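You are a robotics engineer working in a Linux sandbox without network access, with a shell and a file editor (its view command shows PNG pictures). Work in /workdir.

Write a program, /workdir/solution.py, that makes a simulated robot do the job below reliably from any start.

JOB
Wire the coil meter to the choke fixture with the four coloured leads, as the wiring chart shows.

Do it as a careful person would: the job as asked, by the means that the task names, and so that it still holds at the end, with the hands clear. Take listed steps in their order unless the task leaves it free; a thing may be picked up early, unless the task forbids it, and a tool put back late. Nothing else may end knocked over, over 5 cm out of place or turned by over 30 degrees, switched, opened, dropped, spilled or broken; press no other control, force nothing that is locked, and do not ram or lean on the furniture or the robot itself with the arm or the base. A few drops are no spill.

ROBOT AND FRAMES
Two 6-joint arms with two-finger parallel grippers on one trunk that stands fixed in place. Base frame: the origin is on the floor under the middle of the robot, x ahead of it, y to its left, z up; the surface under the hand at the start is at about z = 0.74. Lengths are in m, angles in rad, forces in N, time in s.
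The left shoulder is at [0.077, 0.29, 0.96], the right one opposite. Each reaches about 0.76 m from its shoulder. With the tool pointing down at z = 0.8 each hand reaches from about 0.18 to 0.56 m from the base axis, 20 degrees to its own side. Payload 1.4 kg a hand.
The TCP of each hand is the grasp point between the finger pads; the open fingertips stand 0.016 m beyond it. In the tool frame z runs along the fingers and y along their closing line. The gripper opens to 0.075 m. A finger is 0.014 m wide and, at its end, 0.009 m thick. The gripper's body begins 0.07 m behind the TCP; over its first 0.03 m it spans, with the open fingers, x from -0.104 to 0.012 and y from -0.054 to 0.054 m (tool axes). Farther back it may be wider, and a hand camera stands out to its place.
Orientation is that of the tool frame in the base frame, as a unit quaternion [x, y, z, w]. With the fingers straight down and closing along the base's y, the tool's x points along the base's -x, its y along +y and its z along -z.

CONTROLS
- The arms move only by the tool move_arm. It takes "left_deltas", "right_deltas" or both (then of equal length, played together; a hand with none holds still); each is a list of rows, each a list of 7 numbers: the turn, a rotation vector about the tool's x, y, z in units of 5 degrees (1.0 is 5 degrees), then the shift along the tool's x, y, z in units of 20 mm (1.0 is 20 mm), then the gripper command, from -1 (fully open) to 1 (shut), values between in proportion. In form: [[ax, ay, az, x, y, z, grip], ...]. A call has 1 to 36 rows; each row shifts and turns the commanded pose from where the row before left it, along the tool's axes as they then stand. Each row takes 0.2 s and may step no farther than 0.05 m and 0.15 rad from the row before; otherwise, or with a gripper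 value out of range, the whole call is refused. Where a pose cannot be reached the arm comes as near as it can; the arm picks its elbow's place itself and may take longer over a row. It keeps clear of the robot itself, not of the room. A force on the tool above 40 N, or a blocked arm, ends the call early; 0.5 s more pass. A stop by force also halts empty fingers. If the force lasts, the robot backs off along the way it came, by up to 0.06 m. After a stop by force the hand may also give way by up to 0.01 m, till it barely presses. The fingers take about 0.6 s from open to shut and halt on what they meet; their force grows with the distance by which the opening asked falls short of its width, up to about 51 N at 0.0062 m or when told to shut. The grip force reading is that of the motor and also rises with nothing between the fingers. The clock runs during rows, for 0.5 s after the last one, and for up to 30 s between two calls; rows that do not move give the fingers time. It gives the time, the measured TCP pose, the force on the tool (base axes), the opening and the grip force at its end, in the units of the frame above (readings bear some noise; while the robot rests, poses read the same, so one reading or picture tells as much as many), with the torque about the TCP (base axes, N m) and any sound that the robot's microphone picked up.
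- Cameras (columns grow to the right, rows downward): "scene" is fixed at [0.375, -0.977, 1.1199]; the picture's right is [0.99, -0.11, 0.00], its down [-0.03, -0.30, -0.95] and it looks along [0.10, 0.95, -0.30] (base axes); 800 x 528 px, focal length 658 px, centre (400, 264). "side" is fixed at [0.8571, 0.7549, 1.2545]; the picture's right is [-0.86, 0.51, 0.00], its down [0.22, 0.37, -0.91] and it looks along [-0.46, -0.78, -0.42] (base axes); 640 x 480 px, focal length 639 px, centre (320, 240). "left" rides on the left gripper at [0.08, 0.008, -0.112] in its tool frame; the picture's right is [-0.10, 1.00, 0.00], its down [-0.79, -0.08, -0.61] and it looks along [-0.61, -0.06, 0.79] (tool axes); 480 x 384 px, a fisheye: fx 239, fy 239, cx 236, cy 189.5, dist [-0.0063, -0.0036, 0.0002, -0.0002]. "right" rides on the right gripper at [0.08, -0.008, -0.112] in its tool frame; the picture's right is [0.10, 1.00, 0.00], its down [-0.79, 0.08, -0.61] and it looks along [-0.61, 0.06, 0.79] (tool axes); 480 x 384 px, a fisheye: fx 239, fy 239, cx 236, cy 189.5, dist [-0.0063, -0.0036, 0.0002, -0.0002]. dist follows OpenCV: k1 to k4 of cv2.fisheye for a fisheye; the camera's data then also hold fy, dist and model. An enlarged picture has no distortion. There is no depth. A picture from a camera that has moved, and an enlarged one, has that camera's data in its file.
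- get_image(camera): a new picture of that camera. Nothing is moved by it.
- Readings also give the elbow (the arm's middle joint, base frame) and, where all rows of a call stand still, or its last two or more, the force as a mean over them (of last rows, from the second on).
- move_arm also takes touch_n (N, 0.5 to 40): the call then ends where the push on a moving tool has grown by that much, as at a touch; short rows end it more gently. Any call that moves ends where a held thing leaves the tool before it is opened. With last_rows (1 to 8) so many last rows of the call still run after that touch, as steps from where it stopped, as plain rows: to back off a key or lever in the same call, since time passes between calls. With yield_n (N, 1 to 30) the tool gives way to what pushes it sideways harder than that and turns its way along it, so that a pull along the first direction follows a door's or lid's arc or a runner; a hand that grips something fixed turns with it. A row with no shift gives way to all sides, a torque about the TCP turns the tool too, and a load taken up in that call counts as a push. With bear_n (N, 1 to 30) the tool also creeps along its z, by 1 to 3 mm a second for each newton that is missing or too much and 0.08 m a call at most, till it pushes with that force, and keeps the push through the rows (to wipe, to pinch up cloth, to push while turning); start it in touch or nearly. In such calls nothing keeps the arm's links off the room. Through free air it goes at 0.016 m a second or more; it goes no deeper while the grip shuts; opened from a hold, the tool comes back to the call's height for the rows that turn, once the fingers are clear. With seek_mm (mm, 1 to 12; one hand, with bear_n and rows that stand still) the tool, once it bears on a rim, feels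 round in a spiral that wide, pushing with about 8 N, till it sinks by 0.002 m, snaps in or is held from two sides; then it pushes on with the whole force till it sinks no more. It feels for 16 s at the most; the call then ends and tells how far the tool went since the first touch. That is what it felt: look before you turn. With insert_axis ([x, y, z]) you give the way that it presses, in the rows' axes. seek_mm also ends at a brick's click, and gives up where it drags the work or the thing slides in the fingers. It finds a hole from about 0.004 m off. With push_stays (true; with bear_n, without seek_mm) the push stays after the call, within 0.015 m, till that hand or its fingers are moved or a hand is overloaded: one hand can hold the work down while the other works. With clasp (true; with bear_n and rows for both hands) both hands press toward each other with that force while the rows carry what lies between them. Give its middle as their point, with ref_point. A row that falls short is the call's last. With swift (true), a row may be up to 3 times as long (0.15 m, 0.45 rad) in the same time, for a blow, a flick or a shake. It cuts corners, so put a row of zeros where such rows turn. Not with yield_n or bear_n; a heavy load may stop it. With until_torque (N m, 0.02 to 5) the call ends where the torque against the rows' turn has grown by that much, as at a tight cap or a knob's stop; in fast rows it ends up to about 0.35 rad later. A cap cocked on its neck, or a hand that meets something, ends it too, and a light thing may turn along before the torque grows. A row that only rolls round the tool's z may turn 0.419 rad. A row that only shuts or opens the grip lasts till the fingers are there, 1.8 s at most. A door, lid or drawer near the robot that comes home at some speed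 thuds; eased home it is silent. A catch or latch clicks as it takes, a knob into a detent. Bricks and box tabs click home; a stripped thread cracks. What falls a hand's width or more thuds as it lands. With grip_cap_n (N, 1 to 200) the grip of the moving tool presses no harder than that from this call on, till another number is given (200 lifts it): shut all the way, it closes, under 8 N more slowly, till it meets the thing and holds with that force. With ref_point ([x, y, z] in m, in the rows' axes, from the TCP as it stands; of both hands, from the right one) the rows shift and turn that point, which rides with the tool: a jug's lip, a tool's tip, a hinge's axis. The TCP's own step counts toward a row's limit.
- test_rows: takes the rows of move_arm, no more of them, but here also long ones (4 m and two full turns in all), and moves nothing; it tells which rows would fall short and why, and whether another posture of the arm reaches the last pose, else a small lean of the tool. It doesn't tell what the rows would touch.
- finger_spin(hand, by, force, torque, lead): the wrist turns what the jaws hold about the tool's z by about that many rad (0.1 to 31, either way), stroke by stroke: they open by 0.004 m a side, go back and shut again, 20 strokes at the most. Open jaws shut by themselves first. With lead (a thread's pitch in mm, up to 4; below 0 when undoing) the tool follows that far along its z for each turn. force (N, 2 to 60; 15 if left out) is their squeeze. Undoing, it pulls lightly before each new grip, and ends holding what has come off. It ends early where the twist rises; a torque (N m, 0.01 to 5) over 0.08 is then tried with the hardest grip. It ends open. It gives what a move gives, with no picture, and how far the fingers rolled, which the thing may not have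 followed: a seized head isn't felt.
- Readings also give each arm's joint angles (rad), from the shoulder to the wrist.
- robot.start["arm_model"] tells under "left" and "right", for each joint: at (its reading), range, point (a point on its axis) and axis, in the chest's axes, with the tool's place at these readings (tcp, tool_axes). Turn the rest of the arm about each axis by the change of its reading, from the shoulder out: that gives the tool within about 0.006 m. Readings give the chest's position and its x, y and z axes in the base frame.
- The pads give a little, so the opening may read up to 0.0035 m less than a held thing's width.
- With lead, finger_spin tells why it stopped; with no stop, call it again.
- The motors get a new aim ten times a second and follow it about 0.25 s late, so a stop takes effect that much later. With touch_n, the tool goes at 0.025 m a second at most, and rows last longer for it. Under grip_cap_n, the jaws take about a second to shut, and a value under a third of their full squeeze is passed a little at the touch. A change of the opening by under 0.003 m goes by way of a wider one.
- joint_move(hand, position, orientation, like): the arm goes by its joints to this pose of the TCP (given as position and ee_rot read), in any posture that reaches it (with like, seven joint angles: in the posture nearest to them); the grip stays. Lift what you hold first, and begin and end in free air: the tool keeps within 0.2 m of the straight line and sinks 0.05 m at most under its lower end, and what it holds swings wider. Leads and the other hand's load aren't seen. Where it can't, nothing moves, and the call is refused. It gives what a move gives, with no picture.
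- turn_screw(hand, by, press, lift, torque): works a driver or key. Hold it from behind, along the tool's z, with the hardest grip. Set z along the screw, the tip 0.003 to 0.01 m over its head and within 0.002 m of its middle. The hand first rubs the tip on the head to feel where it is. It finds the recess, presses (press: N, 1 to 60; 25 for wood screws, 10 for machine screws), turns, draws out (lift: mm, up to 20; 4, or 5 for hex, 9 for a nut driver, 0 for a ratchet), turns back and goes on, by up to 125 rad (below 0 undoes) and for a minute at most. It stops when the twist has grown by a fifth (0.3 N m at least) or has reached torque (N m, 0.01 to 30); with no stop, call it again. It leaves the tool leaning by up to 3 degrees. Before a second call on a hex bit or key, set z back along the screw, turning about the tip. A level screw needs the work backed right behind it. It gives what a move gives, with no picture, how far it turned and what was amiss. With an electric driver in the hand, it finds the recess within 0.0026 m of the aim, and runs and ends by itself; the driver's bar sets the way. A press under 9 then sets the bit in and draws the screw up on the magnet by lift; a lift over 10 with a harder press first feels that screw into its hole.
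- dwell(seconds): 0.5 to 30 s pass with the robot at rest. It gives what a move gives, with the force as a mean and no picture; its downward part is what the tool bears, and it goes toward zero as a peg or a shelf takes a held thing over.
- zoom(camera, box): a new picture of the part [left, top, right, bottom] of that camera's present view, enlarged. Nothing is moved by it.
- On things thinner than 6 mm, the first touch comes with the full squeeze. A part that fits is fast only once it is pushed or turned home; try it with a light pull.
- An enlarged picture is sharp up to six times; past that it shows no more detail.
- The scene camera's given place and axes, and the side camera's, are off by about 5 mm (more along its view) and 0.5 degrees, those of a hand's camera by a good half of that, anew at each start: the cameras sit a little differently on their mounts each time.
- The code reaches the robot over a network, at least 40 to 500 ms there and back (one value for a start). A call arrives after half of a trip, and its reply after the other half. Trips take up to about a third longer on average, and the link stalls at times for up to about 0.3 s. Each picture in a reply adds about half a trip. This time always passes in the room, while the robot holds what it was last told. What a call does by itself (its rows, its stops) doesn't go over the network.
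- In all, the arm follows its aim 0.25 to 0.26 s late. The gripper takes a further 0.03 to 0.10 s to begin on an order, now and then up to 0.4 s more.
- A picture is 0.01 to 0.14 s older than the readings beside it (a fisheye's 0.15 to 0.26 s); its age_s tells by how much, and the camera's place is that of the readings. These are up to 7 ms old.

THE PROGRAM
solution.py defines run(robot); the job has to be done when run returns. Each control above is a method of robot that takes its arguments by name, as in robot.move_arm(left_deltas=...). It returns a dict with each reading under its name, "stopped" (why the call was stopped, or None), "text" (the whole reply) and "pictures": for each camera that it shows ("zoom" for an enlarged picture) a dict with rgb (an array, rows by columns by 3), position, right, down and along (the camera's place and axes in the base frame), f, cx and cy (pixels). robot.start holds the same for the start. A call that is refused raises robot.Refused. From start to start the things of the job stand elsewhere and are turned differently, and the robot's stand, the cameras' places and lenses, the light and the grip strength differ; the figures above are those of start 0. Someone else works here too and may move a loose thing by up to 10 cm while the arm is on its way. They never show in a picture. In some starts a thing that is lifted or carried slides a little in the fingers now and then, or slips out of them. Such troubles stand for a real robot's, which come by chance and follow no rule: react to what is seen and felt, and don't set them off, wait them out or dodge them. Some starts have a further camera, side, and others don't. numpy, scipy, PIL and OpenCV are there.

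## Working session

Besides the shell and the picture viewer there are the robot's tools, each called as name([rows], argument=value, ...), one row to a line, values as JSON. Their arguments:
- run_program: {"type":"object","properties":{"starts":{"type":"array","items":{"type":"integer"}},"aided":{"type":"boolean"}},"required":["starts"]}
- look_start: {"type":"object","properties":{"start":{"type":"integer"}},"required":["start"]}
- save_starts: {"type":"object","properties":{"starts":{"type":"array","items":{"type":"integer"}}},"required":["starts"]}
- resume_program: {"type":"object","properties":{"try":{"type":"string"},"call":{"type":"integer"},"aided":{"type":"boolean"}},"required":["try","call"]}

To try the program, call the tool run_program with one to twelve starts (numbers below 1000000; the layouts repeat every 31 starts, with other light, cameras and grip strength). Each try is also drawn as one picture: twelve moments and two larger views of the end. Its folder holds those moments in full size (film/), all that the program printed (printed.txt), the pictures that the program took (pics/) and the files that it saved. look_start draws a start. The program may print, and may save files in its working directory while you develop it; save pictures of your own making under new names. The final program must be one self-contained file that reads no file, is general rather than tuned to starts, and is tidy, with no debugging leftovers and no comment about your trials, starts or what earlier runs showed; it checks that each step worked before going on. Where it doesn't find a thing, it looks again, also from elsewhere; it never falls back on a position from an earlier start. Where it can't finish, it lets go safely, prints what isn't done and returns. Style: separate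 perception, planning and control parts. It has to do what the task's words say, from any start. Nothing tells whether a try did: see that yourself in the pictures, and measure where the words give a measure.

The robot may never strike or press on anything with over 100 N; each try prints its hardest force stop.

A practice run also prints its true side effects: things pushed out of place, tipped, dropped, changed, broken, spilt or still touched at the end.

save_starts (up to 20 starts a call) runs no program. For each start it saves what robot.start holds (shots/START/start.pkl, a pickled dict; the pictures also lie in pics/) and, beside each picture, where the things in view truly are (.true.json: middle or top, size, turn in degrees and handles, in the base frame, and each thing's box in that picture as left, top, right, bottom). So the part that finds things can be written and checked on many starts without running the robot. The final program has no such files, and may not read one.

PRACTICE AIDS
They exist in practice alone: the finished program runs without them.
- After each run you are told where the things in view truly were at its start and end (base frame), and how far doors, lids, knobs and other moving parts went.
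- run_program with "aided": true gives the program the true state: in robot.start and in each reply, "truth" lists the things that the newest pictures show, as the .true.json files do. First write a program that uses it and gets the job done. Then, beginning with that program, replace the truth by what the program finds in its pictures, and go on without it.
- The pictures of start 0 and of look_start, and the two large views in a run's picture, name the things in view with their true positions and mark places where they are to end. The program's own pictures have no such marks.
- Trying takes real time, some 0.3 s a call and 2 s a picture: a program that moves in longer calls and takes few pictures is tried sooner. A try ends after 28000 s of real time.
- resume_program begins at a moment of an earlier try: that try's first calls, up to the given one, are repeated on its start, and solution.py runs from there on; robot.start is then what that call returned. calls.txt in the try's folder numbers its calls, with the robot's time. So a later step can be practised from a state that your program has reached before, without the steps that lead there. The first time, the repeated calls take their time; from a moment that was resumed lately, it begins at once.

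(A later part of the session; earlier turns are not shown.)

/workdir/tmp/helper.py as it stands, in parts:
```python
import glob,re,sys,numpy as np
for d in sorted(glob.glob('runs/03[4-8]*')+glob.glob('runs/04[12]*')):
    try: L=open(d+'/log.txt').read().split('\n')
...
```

run_program(starts=[34,40,137,106,45,46,51,55,60,35], aided=true)

```text
start 34: the program ran to its end; ended at 186 s after 86 calls; force stops 0; side effects: none; picture: runs/043_start34/film.png
truly, at the start (base frame, m): red lead middle [0.498, -0.34, 0.743]; red plug middle [0.361, -0.268, 0.746], turned -108.0 degrees; red plug middle [0.347, -0.31, 0.746], turned -107.0 degrees; yellow lead middle [0.517, 0.479, 0.743]; yellow plug middle [0.363, 0.473, 0.746], turned -79.0 degrees; yellow plug middle [0.371, 0.43, 0.746], turned -79.0 degrees; blue lead middle [0.544, 0.192, 0.743]; blue plug middle [0.435, 0.301, 0.746], turned -127.0 degrees; blue plug middle [0.408, 0.266, 0.746], turned -127.0 degrees; green lead middle [0.487, -0.396, 0.743]; green plug middle [0.336, -0.392, 0.746], turned -88.0 degrees; green plug middle [0.335, -0.415, 0.746], turned -85.0 degrees; coil meter middle [0.537, 0.115, 0.795], turned -90.0 degrees; choke fixture middle [0.513, -0.108, 0.771], turned -85.0 degrees
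truly, at the end (base frame, m): red lead middle [0.498, -0.34, 0.743]; red plug middle [0.361, -0.268, 0.746], turned -108.0 degrees; red plug middle [0.347, -0.31, 0.746], turned -107.0 degrees; yellow lead middle [0.517, 0.479, 0.743]; yellow plug middle [0.363, 0.473, 0.746], turned -79.0 degrees; yellow plug middle [0.371, 0.43, 0.746], turned -79.0 degrees; blue lead middle [0.524, 0.359, 0.757]; blue plug middle [0.415, 0.318, 0.747], turned 81.0 degrees; blue plug middle [0.364, 0.384, 0.746], turned 89.0 degrees; green lead middle [0.487, -0.396, 0.743]; green plug middle [0.336, -0.392, 0.746], turned -88.0 degrees; green plug middle [0.335, -0.415, 0.746], turned -85.0 degrees
meter moved [ 0.001 -0.001  0.   ] 0 still caught []
Stopped early: test over
cpu 16

start 40: the program ran to its end; ended at 144 s after 84 calls; force stops 0; side effects: none; picture: runs/043_start40/film.png
truly, at the start (base frame, m): red lead middle [0.441, -0.281, 0.743]; red plug middle [0.297, -0.335, 0.747], turned -62.0 degrees; red plug middle [0.318, -0.374, 0.746], turned -61.0 degrees; yellow lead middle [0.505, 0.227, 0.744]; yellow plug middle [0.383, 0.321, 0.746], turned -120.0 degrees; yellow plug middle [0.363, 0.285, 0.746], turned -123.0 degrees; blue lead middle [0.456, 0.202, 0.744]; blue plug middle [0.309, 0.224, 0.746], turned -90.0 degrees; blue plug middle [0.297, 0.184, 0.746], turned -91.0 degrees; green lead middle [0.521, -0.488, 0.743]; green plug middle [0.386, -0.456, 0.746], turned -95.0 degrees; green plug middle [0.383, -0.5, 0.746], turned -95.0 degrees; choke fixture middle [0.442, -0.217, 0.772], turned -107.0 degrees; coil meter middle [0.488, 0.015, 0.794], turned -90.0 degrees; wiring chart middle [0.73, -0.295, 0.873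], turned -97.0 degrees
truly, at the end (base frame, m): red lead middle [0.509, -0.459, 0.756]; red plug middle [0.356, -0.569, 0.746], turned -77.0 degrees; red plug middle [0.427, -0.481, 0.747], turned -62.0 degrees; yellow lead middle [0.505, 0.227, 0.744]; yellow plug middle [0.383, 0.321, 0.746], turned -120.0 degrees; yellow plug middle [0.363, 0.285, 0.746], turned -123.0 degrees; blue lead middle [0.456, 0.202, 0.744]; blue plug middle [0.309, 0.224, 0.746], turned -90.0 degrees; blue plug middle [0.297, 0.184, 0.746], turned -91.0 degrees; green lead middle [0.495, -0.493, 0.743]; green plug middle [0.387, -0.457, 0.747], turned -92.0 degrees; green plug middle [0.337, -0.487, 0.747], turned -101.0 degrees; choke fixture middle [0.438, -0.219, 0.771], turned -109.0 degrees
fixture moved [-0.005  0.005  0.   ] 1 still caught []
Stopped early: test over
cpu 15

start 137: the program ran to its end; ended at 161 s after 90 calls; force stops 0; side effects: none; picture: runs/043_start137/film.png
truly, at the start (base frame, m): red lead middle [0.57, -0.467, 0.743]; red plug middle [0.432, -0.397, 0.746], turned -109.0 degrees; red plug middle [0.42, -0.44, 0.746], turned -106.0 degrees; yellow lead middle [0.571, 0.3, 0.743]; yellow plug middle [0.444, 0.391, 0.746], turned -109.0 degrees; yellow plug middle [0.43, 0.35, 0.746], turned -109.0 degrees; blue lead middle [0.45, 0.123, 0.743]; blue plug middle [0.301, 0.081, 0.746], turned -66.0 degrees; blue plug middle [0.319, 0.041, 0.746], turned -66.0 degrees; green lead middle [0.565, -0.531, 0.743]; green plug middle [0.417, -0.494, 0.746], turned -97.0 degrees; green plug middle [0.411, -0.537, 0.746], turned -96.0 degrees; choke fixture middle [0.43, -0.216, 0.771], turned -90.0 degrees; coil meter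 middle [0.488, 0.015, 0.794], turned -90.0 degrees
truly, at the end (base frame, m): red lead middle [0.57, -0.467, 0.743]; red plug middle [0.432, -0.397, 0.746], turned -109.0 degrees; red plug middle [0.42, -0.44, 0.746], turned -106.0 degrees; yellow lead middle [0.571, 0.3, 0.743]; yellow plug middle [0.444, 0.391, 0.746], turned -109.0 degrees; yellow plug middle [0.429, 0.351, 0.747], turned -111.0 degrees; blue lead middle [0.491, 0.308, 0.758]; blue plug middle [0.407, 0.273, 0.747], turned 87.0 degrees; blue plug middle [0.342, 0.364, 0.747], turned -92.0 degrees; green lead middle [0.565, -0.531, 0.743]; green plug middle [0.417, -0.494, 0.746], turned -97.0 degrees; green plug middle [0.411, -0.537, 0.746], turned -96.0 degrees; choke fixture middle [0.43, -0.216, 0.771], turned -90.0 degrees
meter moved [0.011 0.006 0.   ] 6 still caught []
Stopped early: test over
cpu 16

start 106: the program ran to its end; ended at 157 s after 87 calls; force stops 0; side effects: none; picture: runs/043_start106/film.png
truly, at the start (base frame, m): red lead middle [0.57, -0.467, 0.743]; red plug middle [0.432, -0.397, 0.746], turned -109.0 degrees; red plug middle [0.42, -0.44, 0.746], turned -106.0 degrees; yellow lead middle [0.571, 0.3, 0.743]; yellow plug middle [0.444, 0.391, 0.746], turned -109.0 degrees; yellow plug middle [0.43, 0.35, 0.746], turned -109.0 degrees; blue lead middle [0.45, 0.123, 0.743]; blue plug middle [0.301, 0.081, 0.746], turned -66.0 degrees; blue plug middle [0.319, 0.041, 0.746], turned -66.0 degrees; green lead middle [0.565, -0.531, 0.743]; green plug middle [0.417, -0.494, 0.746], turned -97.0 degrees; green plug middle [0.411, -0.537, 0.746], turned -96.0 degrees; choke fixture middle [0.43, -0.216, 0.771], turned -90.0 degrees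; coil meter middle [0.488, 0.015, 0.794], turned -90.0 degrees
truly, at the end (base frame, m): red lead middle [0.57, -0.467, 0.743]; red plug middle [0.432, -0.397, 0.746], turned -109.0 degrees; red plug middle [0.42, -0.44, 0.746], turned -106.0 degrees; yellow lead middle [0.571, 0.3, 0.743]; yellow plug middle [0.444, 0.391, 0.746], turned -109.0 degrees; yellow plug middle [0.429, 0.35, 0.747], turned -110.0 degrees; blue lead middle [0.504, 0.308, 0.749]; blue plug middle [0.425, 0.278, 0.747], turned -56.0 degrees; blue plug middle [0.345, 0.359, 0.75], turned -95.0 degrees; green lead middle [0.565, -0.531, 0.743]; green plug middle [0.417, -0.494, 0.746], turned -97.0 degrees; green plug middle [0.411, -0.537, 0.746], turned -96.0 degrees; choke fixture middle [0.43, -0.216, 0.771], turned -90.0 degrees
meter moved [0.014 0.008 0.   ] 8 still caught []
Stopped early: test over
cpu 15

start 45: the program ran to its end; ended at 264 s after 151 calls; force stops 0; side effects: none; picture: runs/043_start45/film.png
truly, at the start (base frame, m): red lead middle [0.434, -0.193, 0.743]; red plug middle [0.283, -0.219, 0.746], turned -72.0 degrees; red plug middle [0.296, -0.261, 0.746], turned -72.0 degrees; yellow lead middle [0.57, 0.536, 0.743]; yellow plug middle [0.418, 0.509, 0.746], turned -72.0 degrees; yellow plug middle [0.432, 0.467, 0.746], turned -71.0 degrees; blue lead middle [0.49, 0.163, 0.743]; blue plug middle [0.373, 0.265, 0.746], turned -123.0 degrees; blue plug middle [0.349, 0.227, 0.746], turned -123.0 degrees; green lead middle [0.459, -0.287, 0.743]; green plug middle [0.313, -0.338, 0.746], turned -62.0 degrees; green plug middle [0.334, -0.377, 0.746], turned -62.0 degrees; coil meter middle [0.488, 0.115, 0.795], turned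 -90.0 degrees; choke fixture middle [0.535, -0.106, 0.772], turned -91.0 degrees
truly, at the end (base frame, m): red lead middle [0.506, -0.432, 0.745]; red plug middle [0.412, -0.389, 0.747], turned -85.0 degrees; red plug middle [0.326, -0.448, 0.747], turned -88.0 degrees; yellow lead middle [0.55, 0.519, 0.743]; yellow plug middle [0.416, 0.512, 0.746], turned -71.0 degrees; yellow plug middle [0.386, 0.496, 0.746], turned -88.0 degrees; blue lead middle [0.475, 0.457, 0.747]; blue plug middle [0.347, 0.447, 0.747], turned -54.0 degrees; blue plug middle [0.337, 0.468, 0.748], turned -79.0 degrees; green lead middle [0.463, -0.296, 0.743]; green plug middle [0.313, -0.338, 0.746], turned -63.0 degrees; green plug middle [0.334, -0.377, 0.746], turned -62.0 degrees
meter moved [0.019 0.023 0.   ] 2 still caught []
fixture moved [0.001 0.002 0.   ] 0 still caught []
Stopped early: test over
cpu 19

start 46: the program ran to its end; ended at 182 s after 86 calls; force stops 0; side effects: none; picture: runs/043_start46/film.png
truly, at the start (base frame, m): red lead middle [0.45, -0.279, 0.744]; red plug middle [0.336, -0.178, 0.746], turned -120.0 degrees; red plug middle [0.306, -0.218, 0.746], turned -120.0 degrees; yellow lead middle [0.461, 0.391, 0.743]; yellow plug middle [0.323, 0.458, 0.746], turned -108.0 degrees; yellow plug middle [0.309, 0.417, 0.746], turned -108.0 degrees; blue lead middle [0.433, 0.138, 0.743]; blue plug middle [0.3, 0.216, 0.746], turned -112.0 degrees; blue plug middle [0.284, 0.175, 0.746], turned -112.0 degrees; green lead middle [0.445, -0.3, 0.744]; green plug middle [0.29, -0.302, 0.746], turned -87.0 degrees; green plug middle [0.298, -0.339, 0.746], turned -82.0 degrees; coil meter middle [0.487, 0.115, 0.795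], turned -90.0 degrees; choke fixture middle [0.498, -0.127, 0.771], turned -99.0 degrees
truly, at the end (base frame, m): red lead middle [0.45, -0.279, 0.744]; red plug middle [0.336, -0.178, 0.746], turned -120.0 degrees; red plug middle [0.306, -0.218, 0.746], turned -120.0 degrees; yellow lead middle [0.459, 0.389, 0.743]; yellow plug middle [0.314, 0.441, 0.747], turned -104.0 degrees; yellow plug middle [0.309, 0.417, 0.747], turned -108.0 degrees; blue lead middle [0.472, 0.46, 0.746]; blue plug middle [0.268, 0.457, 0.748], turned -82.0 degrees; blue plug middle [0.41, 0.429, 0.747], turned -98.0 degrees; green lead middle [0.445, -0.3, 0.744]; green plug middle [0.29, -0.302, 0.746], turned -87.0 degrees; green plug middle [0.298, -0.339, 0.746], turned -82.0 degrees
meter moved [0.011 0.005 0.   ] 6 still caught []
Stopped early: test over
cpu 16

start 51: the program ran to its end; ended at 248 s after 149 calls; force stops 0; side effects: none; picture: runs/043_start51/film.png
truly, at the start (base frame, m): red lead middle [0.419, -0.263, 0.743]; red plug middle [0.285, -0.339, 0.746], turned -52.0 degrees; red plug middle [0.313, -0.374, 0.746], turned -52.0 degrees; yellow lead middle [0.543, 0.386, 0.743]; yellow plug middle [0.389, 0.393, 0.746], turned -84.0 degrees; yellow plug middle [0.393, 0.349, 0.746], turned -84.0 degrees; blue lead middle [0.47, 0.172, 0.743]; blue plug middle [0.326, 0.228, 0.746], turned -103.0 degrees; blue plug middle [0.316, 0.185, 0.746], turned -103.0 degrees; green lead middle [0.477, -0.453, 0.743]; green plug middle [0.324, -0.437, 0.746], turned -88.0 degrees; green plug middle [0.326, -0.481, 0.746], turned -88.0 degrees; choke fixture middle [0.415, -0.165, 0.772], turned -94.0 degrees; coil meter middle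 [0.488, 0.065, 0.794], turned -90.0 degrees
truly, at the end (base frame, m): red lead middle [0.481, -0.541, 0.754]; red plug middle [0.323, -0.528, 0.747], turned -112.0 degrees; red plug middle [0.422, -0.444, 0.747], turned 72.0 degrees; yellow lead middle [0.543, 0.386, 0.743]; yellow plug middle [0.389, 0.393, 0.747], turned -84.0 degrees; yellow plug middle [0.394, 0.347, 0.746], turned -85.0 degrees; blue lead middle [0.495, 0.431, 0.747]; blue plug middle [0.392, 0.363, 0.746], turned 110.0 degrees; blue plug middle [0.351, 0.396, 0.747], turned 36.0 degrees; green lead middle [0.477, -0.453, 0.743]; green plug middle [0.324, -0.437, 0.747], turned -87.0 degrees; green plug middle [0.326, -0.481, 0.747], turned -87.0 degrees; choke fixture middle [0.387, -0.175, 0.771], turned -110.0 degrees
meter moved [0.008 0.007 0.   ] 2 still caught []
fixture moved [-0.027 -0.01   0.   ] 16 still caught []
Stopped early: test over
cpu 21

start 55: the program ran to its end; ended at 370 s after 210 calls; force stops 0; side effects: none; picture: runs/043_start55/film.png
truly, at the start (base frame, m): red lead middle [0.48, -0.052, 0.743]; red plug middle [0.326, -0.047, 0.746], turned -84.0 degrees; red plug middle [0.331, -0.09, 0.746], turned -84.0 degrees; yellow lead middle [0.596, 0.418, 0.743]; yellow plug middle [0.491, 0.532, 0.746], turned -129.0 degrees; yellow plug middle [0.464, 0.497, 0.746], turned -129.0 degrees; blue lead middle [0.479, 0.302, 0.769]; blue plug middle [0.349, 0.354, 0.746], turned -104.0 degrees; blue plug middle [0.338, 0.311, 0.746], turned -104.0 degrees; green lead middle [0.464, -0.113, 0.743]; green plug middle [0.325, -0.18, 0.746], turned -56.0 degrees; green plug middle [0.35, -0.216, 0.746], turned -56.0 degrees; choke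 fixture middle [0.544, -0.022, 0.773], turned -100.0 degrees; coil meter middle [0.537, 0.215, 0.794], turned -90.0 degrees
truly, at the end (base frame, m): red lead middle [0.559, -0.305, 0.751]; red plug middle [0.451, -0.257, 0.747], turned -87.0 degrees; red plug middle [0.388, -0.349, 0.747], turned -105.0 degrees; yellow lead middle [0.601, 0.415, 0.743]; yellow plug middle [0.501, 0.52, 0.747], turned -121.0 degrees; yellow plug middle [0.464, 0.498, 0.747], turned -129.0 degrees; blue lead middle [0.529, 0.538, 0.752]; blue plug middle [0.454, 0.476, 0.748], turned 101.0 degrees; blue plug middle [0.384, 0.578, 0.75], turned -90.0 degrees; green lead middle [0.549, -0.41, 0.745]; green plug middle [0.454, -0.324, 0.747], turned -102.0 degrees; green plug middle [0.368, -0.403, 0.75], turned -103.0 degrees
meter moved [ 0.007 -0.003  0.   ] 0 still caught []
fixture moved [ 0.004 -0.007  0.   ] 1 still caught []
Stopped early: test over
cpu 26

start 60: the program ran to its end; ended at 142 s after 85 calls; force stops 0; side effects: none; picture: runs/043_start60/film.png
truly, at the start (base frame, m): red lead middle [0.499, -0.155, 0.743]; red plug middle [0.346, -0.131, 0.746], turned -91.0 degrees; red plug middle [0.346, -0.175, 0.746], turned -91.0 degrees; yellow lead middle [0.549, 0.343, 0.743]; yellow plug middle [0.415, 0.393, 0.746], turned -122.0 degrees; yellow plug middle [0.392, 0.356, 0.746], turned -122.0 degrees; blue lead middle [0.64, 0.317, 0.743]; blue plug middle [0.483, 0.308, 0.746], turned -65.0 degrees; blue plug middle [0.502, 0.268, 0.746], turned -65.0 degrees; green lead middle [0.546, -0.488, 0.743]; green plug middle [0.414, -0.409, 0.746], turned -113.0 degrees; green plug middle [0.397, -0.449, 0.746], turned -113.0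 degrees; coil meter middle [0.538, 0.115, 0.794], turned -90.0 degrees; choke fixture middle [0.532, -0.112, 0.772], turned -88.0 degrees
truly, at the end (base frame, m): red lead middle [0.54, -0.409, 0.749]; red plug middle [0.494, -0.386, 0.747], turned -69.0 degrees; red plug middle [0.342, -0.442, 0.75], turned -115.0 degrees; yellow lead middle [0.549, 0.343, 0.743]; yellow plug middle [0.415, 0.393, 0.746], turned -122.0 degrees; yellow plug middle [0.392, 0.356, 0.746], turned -122.0 degrees; blue lead middle [0.64, 0.317, 0.743]; blue plug middle [0.483, 0.308, 0.746], turned -65.0 degrees; blue plug middle [0.502, 0.268, 0.746], turned -65.0 degrees; green lead middle [0.518, -0.48, 0.743]; green plug middle [0.373, -0.41, 0.747], turned -112.0 degrees; green plug middle [0.371, -0.467, 0.747], turned -106.0 degrees
fixture moved [ 0.007 -0.008  0.   ] 1 still caught []
Stopped early: test over
cpu 16

start 35: the program ran to its end; ended at 150 s after 93 calls; force stops 0; side effects: cm jig tipped; cm jig was pushed out of place; picture: runs/043_start35/film.png
truly, at the start (base frame, m): red lead middle [0.477, -0.286, 0.743]; red plug middle [0.328, -0.325, 0.746], turned -67.0 degrees; red plug middle [0.346, -0.366, 0.746], turned -67.0 degrees; yellow lead middle [0.489, 0.323, 0.743]; yellow plug middle [0.346, 0.381, 0.746], turned -104.0 degrees; yellow plug middle [0.336, 0.338, 0.746], turned -104.0 degrees; blue lead middle [0.524, 0.211, 0.743]; blue plug middle [0.379, 0.182, 0.746], turned -84.0 degrees; blue plug middle [0.384, 0.138, 0.746], turned -84.0 degrees; green lead middle [0.563, -0.447, 0.743]; green plug middle [0.413, -0.477, 0.746], turned -70.0 degrees; green plug middle [0.427, -0.518, 0.746], turned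 -70.0 degrees; choke fixture middle [0.512, -0.173, 0.772], turned -115.0 degrees; coil meter middle [0.537, 0.065, 0.794], turned -90.0 degrees
truly, at the end (base frame, m): red lead middle [0.496, -0.326, 0.751]; red plug middle [0.318, -0.332, 0.747], turned -86.0 degrees; red plug middle [0.451, -0.213, 0.747], turned 61.0 degrees; yellow lead middle [0.489, 0.323, 0.743]; yellow plug middle [0.346, 0.381, 0.746], turned -104.0 degrees; yellow plug middle [0.336, 0.338, 0.746], turned -104.0 degrees; blue lead middle [0.523, 0.212, 0.743]; blue plug middle [0.379, 0.182, 0.746], turned -84.0 degrees; blue plug middle [0.384, 0.138, 0.746], turned -82.0 degrees; green lead middle [0.563, -0.447, 0.743]; green plug middle [0.413, -0.477, 0.746], turned -70.0 degrees; green plug middle [0.427, -0.518, 0.746], turned -70.0 degrees
Stopped early: the fixture was not found
Not done: the green lead is not home in socket 5 of the fixture.
Not done: the green lead is not home in socket E of the meter.
Not done: the red lead is not home in socket 2 of the fixture.
Not done: the red lead is not home in socket A of the meter.
Not done: the yellow lead is not home in socket B of the meter.
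Not done: the yellow lead is not home in socket 1 of the fixture.
Not done: the blue lead is not home in socket D of the meter.
Not done: the blue lead is not home in socket 4 of the fixture.
cpu 28
```

```bash
cd /workdir; grep -v 'sight\|take ' runs/043_start35/log.txt | cut -c1-200 | grep 'caught\|DRAW\|PICK\|PULLAT\|HOLD\|TUG\|HELPER\|SNAG\|ASIDE\|UNHELD\|stop' | head -60; python tmp/helper.py | grep ' 4 red\| 4 G'; sed -i "s/runs\/04\[12\]/runs\/04[123]/" tmp/helper.py; python tmp/helper.py | grep '^043'
```

```text
#24 40s caught {'red': array([ 0.468, -0.272,  0.74 ])} [-0.221 -0.639 0.403]
#27 42s DRAW red [0.468 -0.272 0.740]
#27 42s PICK red right [0.322 -0.333 0.746] -157.4 24   ([0.348 -0.518 0.746] 180.0) (([0.328 -0.325 0.746] -67.0 90) ([0.346 -0.366 0.746] -67.0 90))
#34 51s PULLAT [0.468 -0.272 0.740]
#39 63s HOLD left [0.489 -0.074 0.790] [0.489 -0.074 0.789] [-0.2 -0.3 8.6] 0.167
#40 65s TUG 5.2 [0.342 -0.325 0.803] [-1.000 -1.000 -0.300] 11.2
#40 65s HELPER [0.000 0.000 0.000] [-0.1 -0.2 8.3]
#41 66s TUG 3.2 [0.380 -0.310 0.840] [-1.8 -0.8 0.9] 11.2
#41 66s HELPER [0.000 0.000 0.000] [-2.4 1.5 8.8]
#42 68s TUG 10.3 [0.425 -0.287 0.869] [-1.7 0.0 -1.8] 11.2
#42 68s HELPER [0.100 0.098 0.100] [-1.1 0.1 8.7]
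#43 70s TUG 27.7 [0.428 -0.283 0.902] [0.8 -0.3 -8.6] 11.6
#43 70s HELPER [0.100 0.098 0.100] [-1.7 -0.5 9.5]
#44 72s TUG 25.7 [0.433 -0.285 0.960] [0.2 0.7 -7.9] 11.6
#44 72s HELPER [0.000 0.096 0.098] [0.5 0.0 8.3]
#45 74s TUG 31.7 [0.436 -0.286 1.013] [-0.6 -1.0 -7.7] 11.6
#45 74s HELPER [-0.101 0.195 0.194] [0.0 -1.0 7.1]
#46 75s TUG 32.8 [0.439 -0.283 1.070] [0.3 -1.4 -12.7] 11.6
#46 75s HELPER [1.7 5.1 1.2] [0.3 1.7 12.0]
#47 77s TUG 41.3 [0.440 -0.281 1.121] [1.6 0.6 -10.9] 11.6
#47 77s HELPER [4.9 11.1 2.5] [-0.6 2.5 11.2]
#48 79s TUG 49.3 [0.440 -0.275 1.169] [3.1 2.5 -8.2] 11.6
#48 79s HELPER [8.4 14.2 2.6] [-0.2 1.8 10.7]
#49 80s TUG 58.6 [0.440 -0.272 1.220] [2.3 1.6 -6.5] 11.6
#49 80s HELPER [3.3 16.1 -10.5] [0.2 1.9 5.4]
#49 80s SNAG 58.6 [0.440 -0.272 1.220]
034_start97 4 red [0.468 -0.272 0.740] maxmove 6 maxF 13  [] [0.325 -0.334 0.746] -157. 
034_start97 4 G red fixture (([0.490 -0.125 0.786 maxmove 0 maxF 5  []  
034_start97 4 red None maxmove 0 maxF 5  [] [0.365 -0.523 0.746] -167. 
036_start128 4 red [0.468 -0.272 0.740] maxmove 33 maxF 15  [(15, 12), (19, 1), (31, 1), (31, 2), (31, 0)] [0.324 -0.335 0.746] -157. 
038_start159 4 red [0.472 -0.272 0.740] maxmove 12 maxF 11  [] [0.327 -0.335 0.746] -156. 
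043_start106 13 blue [0.424 0.088 0.740] maxmove 10 maxF 12  [] [0.326 0.045 0.745] -155.5 [0.420 0.209 0.740]
043_start137 13 blue [0.424 0.088 0.740] maxmove 9 maxF 13  [] [0.328 0.046 0.745] -155.0 [0.420 0.210 0.740]
043_start34 3 blue [0.488 0.212 0.740] maxmove 0 maxF 11  [] [0.418 0.265 0.745] 143.0  [0.474 0.303 0.740]
043_start35 4 red [0.468 -0.272 0.740] maxmove 20 maxF 13 SNAG [(17, 9), (20, 7)] [0.322 -0.333 0.746] -157. [0.468 -0.272 0.740]
043_start40 9 red [0.364 -0.312 0.740] maxmove 1 maxF 10  [] [0.291 -0.343 0.745] -153. [0.314 -0.385 0.740]
043_start45 14 blue [0.428 0.180 0.740] maxmove 40 maxF 13  [(35, 1), (35, 2), (36, 1), (36, 1), (36, 3)] [0.360 0.227 0.746] 147.5  [0.425 0.304 0.740]
043_start45 14 red [0.500 -0.204 0.740] maxmove 0 maxF 9  [] [0.311 -0.263 0.746] -161. [0.473 -0.291 0.740]
043_start46 15 blue [0.416 0.180 0.740] maxmove 9 maxF 13  [] [0.302 0.216 0.746] 157.4  [0.416 0.304 0.740]
043_start51 20 blue [0.424 0.164 0.740] maxmove 5 maxF 13  [] [0.325 0.188 0.746] 167.5  [0.424 0.257 0.740]
043_start51 20 red [0.400 -0.264 0.740] maxmove 9 maxF 10  [] [0.300 -0.342 0.745] -141. [0.400 -0.264 0.740]
043_start55 24 blue [0.476 0.232 0.740] maxmove 0 maxF 6  [] [0.335 0.311 0.745] 165.4  [0.476 0.232 0.740]
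043_start55 24 red [0.456 -0.080 0.740] maxmove 1 maxF 10  [] [0.326 -0.089 0.745] -173. [0.439 -0.194 0.740]
043_start55 24 green [0.456 -0.088 0.740] maxmove 1 maxF 9  [] t [0.286 -0.268 0.745] -13 [0.439 -0.194 0.740]
043_start60 29 red [0.472 -0.176 0.740] maxmove 4 maxF 11  [] [0.356 -0.173 0.745] 179.6 [0.477 -0.300 0.740]
```

View /workdir/runs/043_start35/film.png

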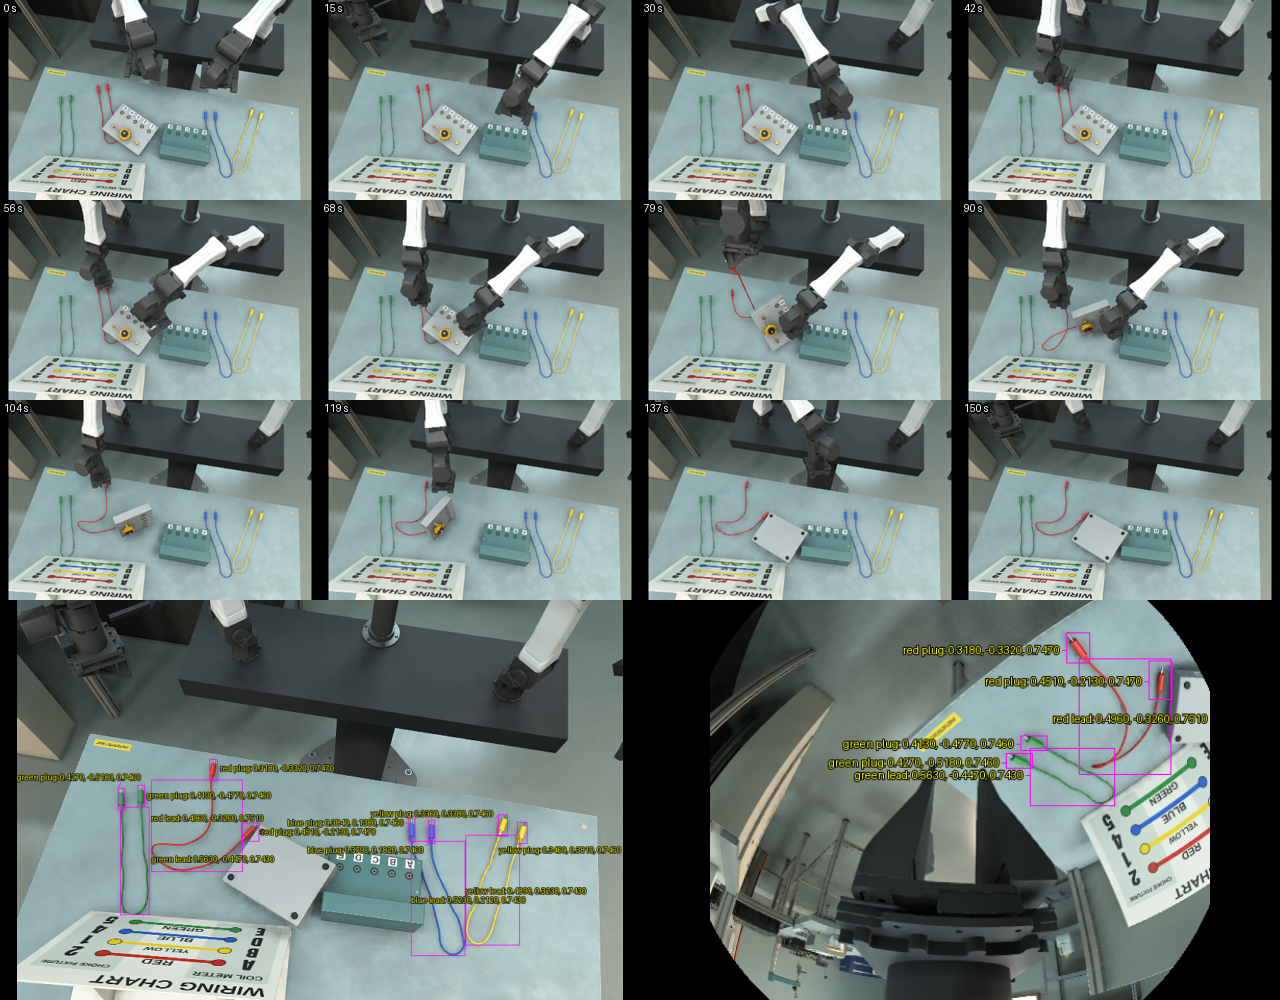

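```bash
cd /workdir; ls runs/043_start35/film; python - <<'E'
from PIL import Image
import glob
f=sorted(glob.glob('runs/043_start35/film/*'))
ims=[Image.open(x) for x in f]
print([(x.split('/')[-1],i.size) for x,i in zip(f,ims)])
sel=[0,5,6,7,8,10]
W,H=ims[0].size
out=Image.new('RGB',(3*560,2*520))
for k,i in enumerate(sel):
    out.paste(ims[i].crop((int(W*.18),int(H*.2),int(W*.62),int(H*.85))).resize((560,520),Image.LANCZOS),((k%3)*560,(k//3)*520))
out.save('tmp/a.png')
E
for d in 036_start128 038_start159 034_start97 043_start51 036_start144 041_start168 041_start44; do echo == $d; grep 'TUG\|HELPER\|DRAW\|SNAG' runs/$d/log.txt | awk '/DRAW/{n=0; print} /TUG/{t=$0} /HELPER/{n++; if(n>3&&n<12) print t, "|", $4,$5,$6,$7,$8,$9}' | cut -c1-140 | head -20; done
```

```text
00_0s.png
01_15s.png
02_30s.png
03_42s.png
04_56s.png
05_68s.png
06_79s.png
07_90s.png
08_104s.png
09_119s.png
10_137s.png
11_150s.png
[('00_0s.png', (640, 400)), ('01_15s.png', (640, 400)), ('02_30s.png', (640, 400)), ('03_42s.png', (640, 400)), ('04_56s.png', (640, 400)), ('05_68s.png', (640, 400)), ('06_79s.png', (640, 400)), ('07_90s.png', (640, 400)), ('08_104s.png', (640, 400)), ('09_119s.png', (640, 400)), ('10_137s.png', (640, 400)), ('11_150s.png', (640, 400))]
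== 036_start128
#115 215s DRAW red [0.468 -0.272 0.740]
#133 250s TUG 29.6 [0.428 -0.282 0.899] [-0.5 1.1 -6.1] 11.3 | [-0.201 -0.096 0.001] [-0.2 0.0 7.6]
#134 252s TUG 28.1 [0.434 -0.284 0.956] [1.8 -0.3 -7.5] 11.3 | [-0.200 -0.097 0.101] [-1.4 -0.4 7.0]
#135 254s TUG 30.1 [0.438 -0.284 1.014] [-0.7 -1.3 -11.2] 11.3 | [-0.197 0.002 0.099] [-0.2 0.6 7.1]
#136 256s TUG 33.5 [0.442 -0.281 1.063] [-2.3 -1.8 -14.8] 11.3 | [1.1 3.6 0.4] [0.1 1.0 9.7]
#137 258s TUG 41.9 [0.443 -0.278 1.114] [1.1 -0.7 -10.8] 11.3 | [4.0 9.0 1.2] [1.3 1.3 7.9]
#138 260s TUG 47.7 [0.445 -0.274 1.156] [1.8 1.0 -11.4] 11.3 | [7.2 13.3 1.1] [1.0 1.8 7.7]
#139 262s TUG 9.3 [0.444 -0.279 1.256] [-0.600 0.100 -1.200] 11.3 | [-8.3 9.7 -14.3] [-0.300 -0.300 0.600]
#140 264s TUG 7.2 [0.4 -0.3 1.3] [-0.200 -0.100 -1.100] 11.3 | [-13.6 13.6 -24.2] [0.500 0.000 0.600]
== 038_start159
#117 183s DRAW red [0.472 -0.272 0.740]
#135 212s TUG 30.4 [0.431 -0.282 0.899] [1.0 0.6 -8.4] 11.2 | [-0.001 0.101 0.001] [1.3 0.2 8.8]
#136 214s TUG 27.2 [0.437 -0.283 0.958] [0.4 -0.8 -8.0] 11.1 | [-0.102 0.102 0.101] [0.7 -0.1 8.6]
#137 216s TUG 29.1 [0.442 -0.280 1.015] [-0.1 -0.6 -8.7] 10.9 | [-0.208 0.106 0.105] [1.1 -0.6 6.2]
#138 218s TUG 33.7 [0.446 -0.277 1.066] [1.1 -1.3 -10.4] 11.0 | [2.6 5.7 0.7] [-0.3 0.4 9.7]
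#139 220s TUG 41.2 [0.442 -0.276 1.115] [1.7 -0.4 -10.6] 10.9 | [5.5 10.8 1.5] [0.2 2.1 10.9]
#140 221s TUG 3.8 [0.448 -0.278 1.204] [1.2 -1.4 2.3] 10.9 | [-1.5 4.3 -0.6] [-3.4 3.0 6.9]
#141 223s TUG 3.0 [0.450 -0.280 1.263] [-1.0 -0.5 -3.3] 10.9 | [-1.6 4.1 -0.3] [-2.4 2.1 8.1]
#142 224s TUG 5.1 [0.5 -0.3 1.3] [1.4 -0.2 1.4] 10.9 | [-1.7 3.9 -0.3] [-2.0 0.7 7.8]
== 034_start97
#116 187s DRAW red [0.468 -0.272 0.740]
#134 218s TUG 29.9 [0.428 -0.282 0.899] [-0.4 -0.7 -6.1] 11.2 | [0.004 0.099 -0.000] [0.9 -1.9 7.5]
#135 220s TUG 28.7 [0.433 -0.281 0.956] [0.2 -0.7 -6.9] 11.2 | [0.004 0.099 -0.000] [1.0 -0.8 7.7]
#136 221s TUG 34.0 [0.436 -0.284 1.010] [0.0 -0.2 -9.6] 11.2 | [-0.088 0.295 0.103] [2.1 -0.4 6.3]
#137 223s TUG 33.9 [0.443 -0.282 1.069] [-1.1 -1.0 -12.9] 11.3 | [2.1 5.4 0.8] [0.9 -0.9 8.3]
#138 225s TUG 3.1 [0.445 -0.283 1.160] [-0.6 -0.8 -1.5] 11.2 | [-0.5 1.6 0.0] [-0.1 0.0 7.1]
#139 227s TUG 8.3 [0.448 -0.282 1.212] [-0.900 0.300 -0.800] 11.2 | [-0.5 1.6 0.0] [0.4 0.2 8.5]
#140 228s TUG 5.7 [0.447 -0.282 1.275] [0.5 -1.7 -1.5] 11.2 | [-0.5 1.6 0.0] [0.4 -0.2 6.8]
#141 230s TUG 8.6 [0.5 -0.3 1.3] [1.7 0.1 0.9] 11.2 | [-0.5 1.6 0.0] [-0.4 -0.3 6.9]
#300 480s DRAW red None
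#316 510s TUG 3.9 [0.340 -0.530 0.988] [1.000 -0.800 1.000] 11.4 | [-0.002 0.101 0.000] [-1.2 0.6 7.0]
#317 512s TUG 5.2 [0.340 -0.529 1.046] [-1.7 1.6 -1.0] 11.4 | [-0.002 0.101 0.000] [0.0 2.1 7.0]
#318 513s TUG 5.3 [0.338 -0.530 1.107] [0.100 -0.900 -1.000] 11.4 | [0.105 0.098 0.001] [-1.1 0.5 7.8]
#319 515s TUG 3.5 [0.339 -0.531 1.168] [-0.600 0.300 -1.000] 11.4 | [0.105 0.098 0.001] [-0.6 1.5 8.0]
#320 517s TUG 3.2 [0.341 -0.530 1.218] [-1.0 -0.9 -2.3] 11.4 | [0.011 0.092 -0.194] [-2.3 2.1 9.0]
#321 519s TUG 4.9 [0.341 -0.529 1.286] [2.3 -0.7 3.1] 11.4 | [0.114 0.089 -0.094] [-1.7 1.7 8.7]
#322 520s TUG 3.1 [0.3 -0.5 1.3] [0.100 -0.800 0.900] 11.4 | [0.114 0.089 -0.094] [-0.8 0.6 7.6]
#323 522s TUG 2.9 [0.4 -0.5 1.3] [-0.4 -0.1 -2.1] 11.4 | [0.114 0.089 -0.094] [-1.3 0.8 8.4]
== 043_start51
#28 46s DRAW blue [0.424 0.164 0.740]
#45 72s TUG 24.8 [0.397 0.233 0.924] [2.1 -2.5 -9.7] 10.8 | [0.1 2.7 -0.1] [1.4 0.8 7.8]
#46 74s TUG 27.4 [0.398 0.233 0.978] [5.3 -2.6 -10.3] 10.9 | [-0.0 3.0 -0.1] [-0.3 0.3 8.0]
#47 76s TUG 27.0 [0.402 0.234 1.038] [1.6 -0.7 -8.6] 10.8 | [0.1 4.2 -0.0] [1.1 2.5 6.2]
#48 78s TUG 33.2 [0.402 0.231 1.092] [3.6 -0.6 -10.8] 10.9 | [0.1 4.3 -0.0] [0.7 0.2 8.9]
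#49 80s TUG 33.6 [0.403 0.230 1.152] [4.9 -3.0 -4.5] 10.9 | [0.4 4.8 -0.1] [0.3 -0.4 9.6]
#50 81s TUG 54.2 [0.401 0.226 1.181] [4.6 -3.9 -11.5] 11.4 | [-0.2 1.4 -0.2] [-0.1 -0.6 11.3]
#51 83s TUG 16.8 [0.408 0.237 1.285] [1.0 -0.1 -3.1] 11.3 | [-0.182 0.571 -0.520] [-0.3 -0.4 9.0]
#52 84s TUG 5.5 [0.4 0.3 1.3] [-0.2 0.4 -3.4] 11.3 | [0.1 2.9 -0.1] [-0.5 -0.7 10.5]
#88 146s DRAW red [0.400 -0.264 0.740]
#104 173s TUG 16.7 [0.370 -0.279 0.933] [0.8 -0.3 -7.4] 11.4 | [-0.002 0.100 0.001] [-0.5 -0.4 9.2]
#105 175s TUG 19.7 [0.372 -0.278 0.985] [1.3 0.3 -8.1] 11.4 | [-0.002 0.100 0.001] [-1.2 -1.4 9.4]
#106 177s TUG 25.9 [0.371 -0.280 1.032] [1.8 -1.3 -7.5] 11.4 | [0.2 3.1 -0.3] [0.2 -1.0 7.3]
#107 178s TUG 28.0 [0.371 -0.279 1.093] [2.5 -1.1 -9.7] 11.3 | [0.4 9.1 -1.1] [0.8 -1.0 7.9]
#108 180s TUG 6.8 [0.376 -0.277 1.172] [-0.3 -1.7 -2.2] 11.3 | [-2.2 2.3 -0.1] [-0.6 -0.8 10.8]
#109 182s TUG 3.4 [0.379 -0.278 1.228] [-1.1 -2.4 -3.1] 11.3 | [-2.2 2.3 -0.1] [-1.2 -0.1 9.0]
#110 183s TUG 3.4 [0.379 -0.280 1.292] [-0.9 -0.8 -2.4] 11.3 | [-2.2 2.3 -0.1] [-1.1 0.3 9.2]
#111 185s TUG 1.881 [0.4 -0.3 1.3] [-0.6 0.0 -2.6] 11.3 | [-2.2 2.3 -0.1] [-0.6 -0.5 9.6]
== 036_start144
#211 329s DRAW blue [0.424 0.164 0.740]
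#227 355s TUG 34.7 [0.387 0.173 0.928] [0.4 0.4 -12.9] 11.5 | [0.199 0.303 0.198] [-1.7 -0.8 10.8]
#228 357s TUG 35.7 [0.390 0.171 0.989] [0.6 0.6 -14.1] 11.5 | [0.498 0.007 0.291] [-3.8 -1.7 12.7]
#229 358s TUG 34.4 [0.394 0.166 1.049] [0.7 1.0 -13.6] 11.5 | [0.996 0.901 0.515] [-2.9 -1.7 12.1]
#230 360s TUG 35.6 [0.395 0.166 1.107] [1.3 -0.3 -8.3] 11.5 | [2.0 4.3 0.8] [-1.2 0.2 9.3]
#231 362s TUG 4.4 [0.398 0.166 1.187] [-0.7 1.2 -3.1] 11.5 | [2.1 4.7 0.5] [-1.3 -0.7 9.0]
#232 363s TUG 4.8 [0.401 0.167 1.246] [1.000 -1.100 -0.500] 11.5 | [2.1 4.7 0.5] [-1.0 -0.6 9.5]
#233 365s TUG 6.9 [0.4 0.2 1.3] [-0.200 0.300 -0.500] 11.5 | [2.1 4.8 0.4] [-1.8 -0.4 9.1]
#234 367s TUG 6.1 [0.4 0.2 1.4] [-0.400 -0.800 0.800] 11.5 | [2.1 4.8 0.4] [-1.0 -0.7 9.9]
#769 1231s DRAW red [0.392 -0.260 0.740]
#785 1259s TUG 20.5 [0.362 -0.273 0.928] [2.3 0.2 -9.0] 11.2 | [0.002 -0.003 0.100] [-0.8 1.8 12.3]
#786 1261s TUG 23.0 [0.363 -0.273 0.982] [1.5 -0.3 -11.1] 11.2 | [0.002 -0.003 0.100] [-0.9 0.8 13.4]
#787 1263s TUG 24.8 [0.370 -0.270 1.039] [0.9 -1.5 -10.7] 11.1 | [0.104 -0.101 0.198] [-1.4 2.0 13.5]
#788 1265s TUG 35.0 [0.370 -0.265 1.086] [6.9 0.2 -12.1] 11.1 | [0.4 10.1 1.6] [-2.1 3.7 16.8]
#789 1266s TUG 8.2 [0.364 -0.272 1.183] [-0.600 -0.500 -0.300] 11.1 | [-7.5 -6.5 0.8] [-1.9 0.0 11.5]
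#790 1268s TUG 3.3 [0.370 -0.274 1.238] [-0.4 -0.8 -1.9] 11.1 | [-7.4 -6.5 0.7] [-2.7 1.2 12.2]
#791 1270s TUG 4.0 [0.371 -0.274 1.299] [-0.4 -0.6 -2.0] 11.2 | [-7.3 -6.5 0.7] [-2.3 0.3 11.5]
#792 1271s TUG 4.3 [0.4 -0.3 1.3] [-0.3 0.8 -1.4] 11.2 | [-7.2 -6.4 0.6] [-2.3 1.1 12.0]
== 041_start168
#28 49s DRAW blue [0.416 0.084 0.740]
#45 78s TUG 36.1 [0.381 0.094 0.935] [2.8 -0.2 -10.4] 11.1 | [-0.619 0.612 -0.023] [-3.1 -2.9 9.4]
#46 80s TUG 32.6 [0.383 0.091 1.000] [2.1 0.1 -9.8] 11.1 | [0.312 -0.006 0.383] [0.2 -0.2 10.7]
#47 81s TUG 45.1 [0.388 0.085 1.045] [2.4 0.1 -14.7] 11.1 | [-0.619 0.808 0.073] [-1.5 -0.8 9.7]
#48 83s TUG 49.1 [0.387 0.079 1.093] [3.3 -2.1 -13.3] 11.1 | [-0.9 -12.3 0.1] [-0.9 -2.2 11.6]
#49 85s TUG 50.9 [0.383 0.082 1.153] [-0.2 1.9 -14.7] 11.1 | [-2.5 -20.1 -2.2] [-1.4 -4.5 11.1]
#50 86s TUG 65.2 [0.386 0.079 1.197] [2.8 -1.7 -13.9] 11.1 | [-4.7 -20.0 -6.4] [-1.2 -4.2 8.9]
#51 88s TUG 87.1 [0.391 0.070 1.234] [3.3 -1.3 -16.3] 11.1 | [-20.8 -18.5 -23.4] [0.3 0.3 1.4]
== 041_start44
#28 48s DRAW blue [0.424 0.088 0.740]
#45 78s TUG 33.2 [0.391 0.095 0.938] [3.3 -0.4 -8.7] 11.1 | [-0.095 0.488 0.025] [0.8 0.8 7.2]
#46 79s TUG 31.6 [0.393 0.092 0.993] [1.1 1.1 -9.4] 11.1 | [-0.0 1.9 0.1] [-0.7 0.5 7.0]
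#47 81s TUG 41.4 [0.390 0.088 1.042] [3.9 -1.2 -10.8] 11.1 | [0.097 1.089 0.247] [-0.2 -1.2 9.5]
#48 83s TUG 49.8 [0.391 0.085 1.093] [2.2 0.1 -14.3] 11.1 | [-1.6 -9.4 -0.2] [-1.0 -2.7 12.2]
#49 85s TUG 55.7 [0.391 0.083 1.133] [2.7 -1.6 -12.3] 11.1 | [-2.1 -18.0 -1.2] [0.8 -2.1 10.0]
#50 86s TUG 50.0 [0.393 0.082 1.199] [2.9 -0.7 -11.8] 11.1 | [-6.7 -19.4 -7.9] [0.0 -0.5 5.1]
#51 88s TUG 77.5 [0.399 0.075 1.230] [0.7 -1.2 -19.1] 11.1 | [-22.1 -19.2 -22.9] [0.1 -1.8 1.1]
```

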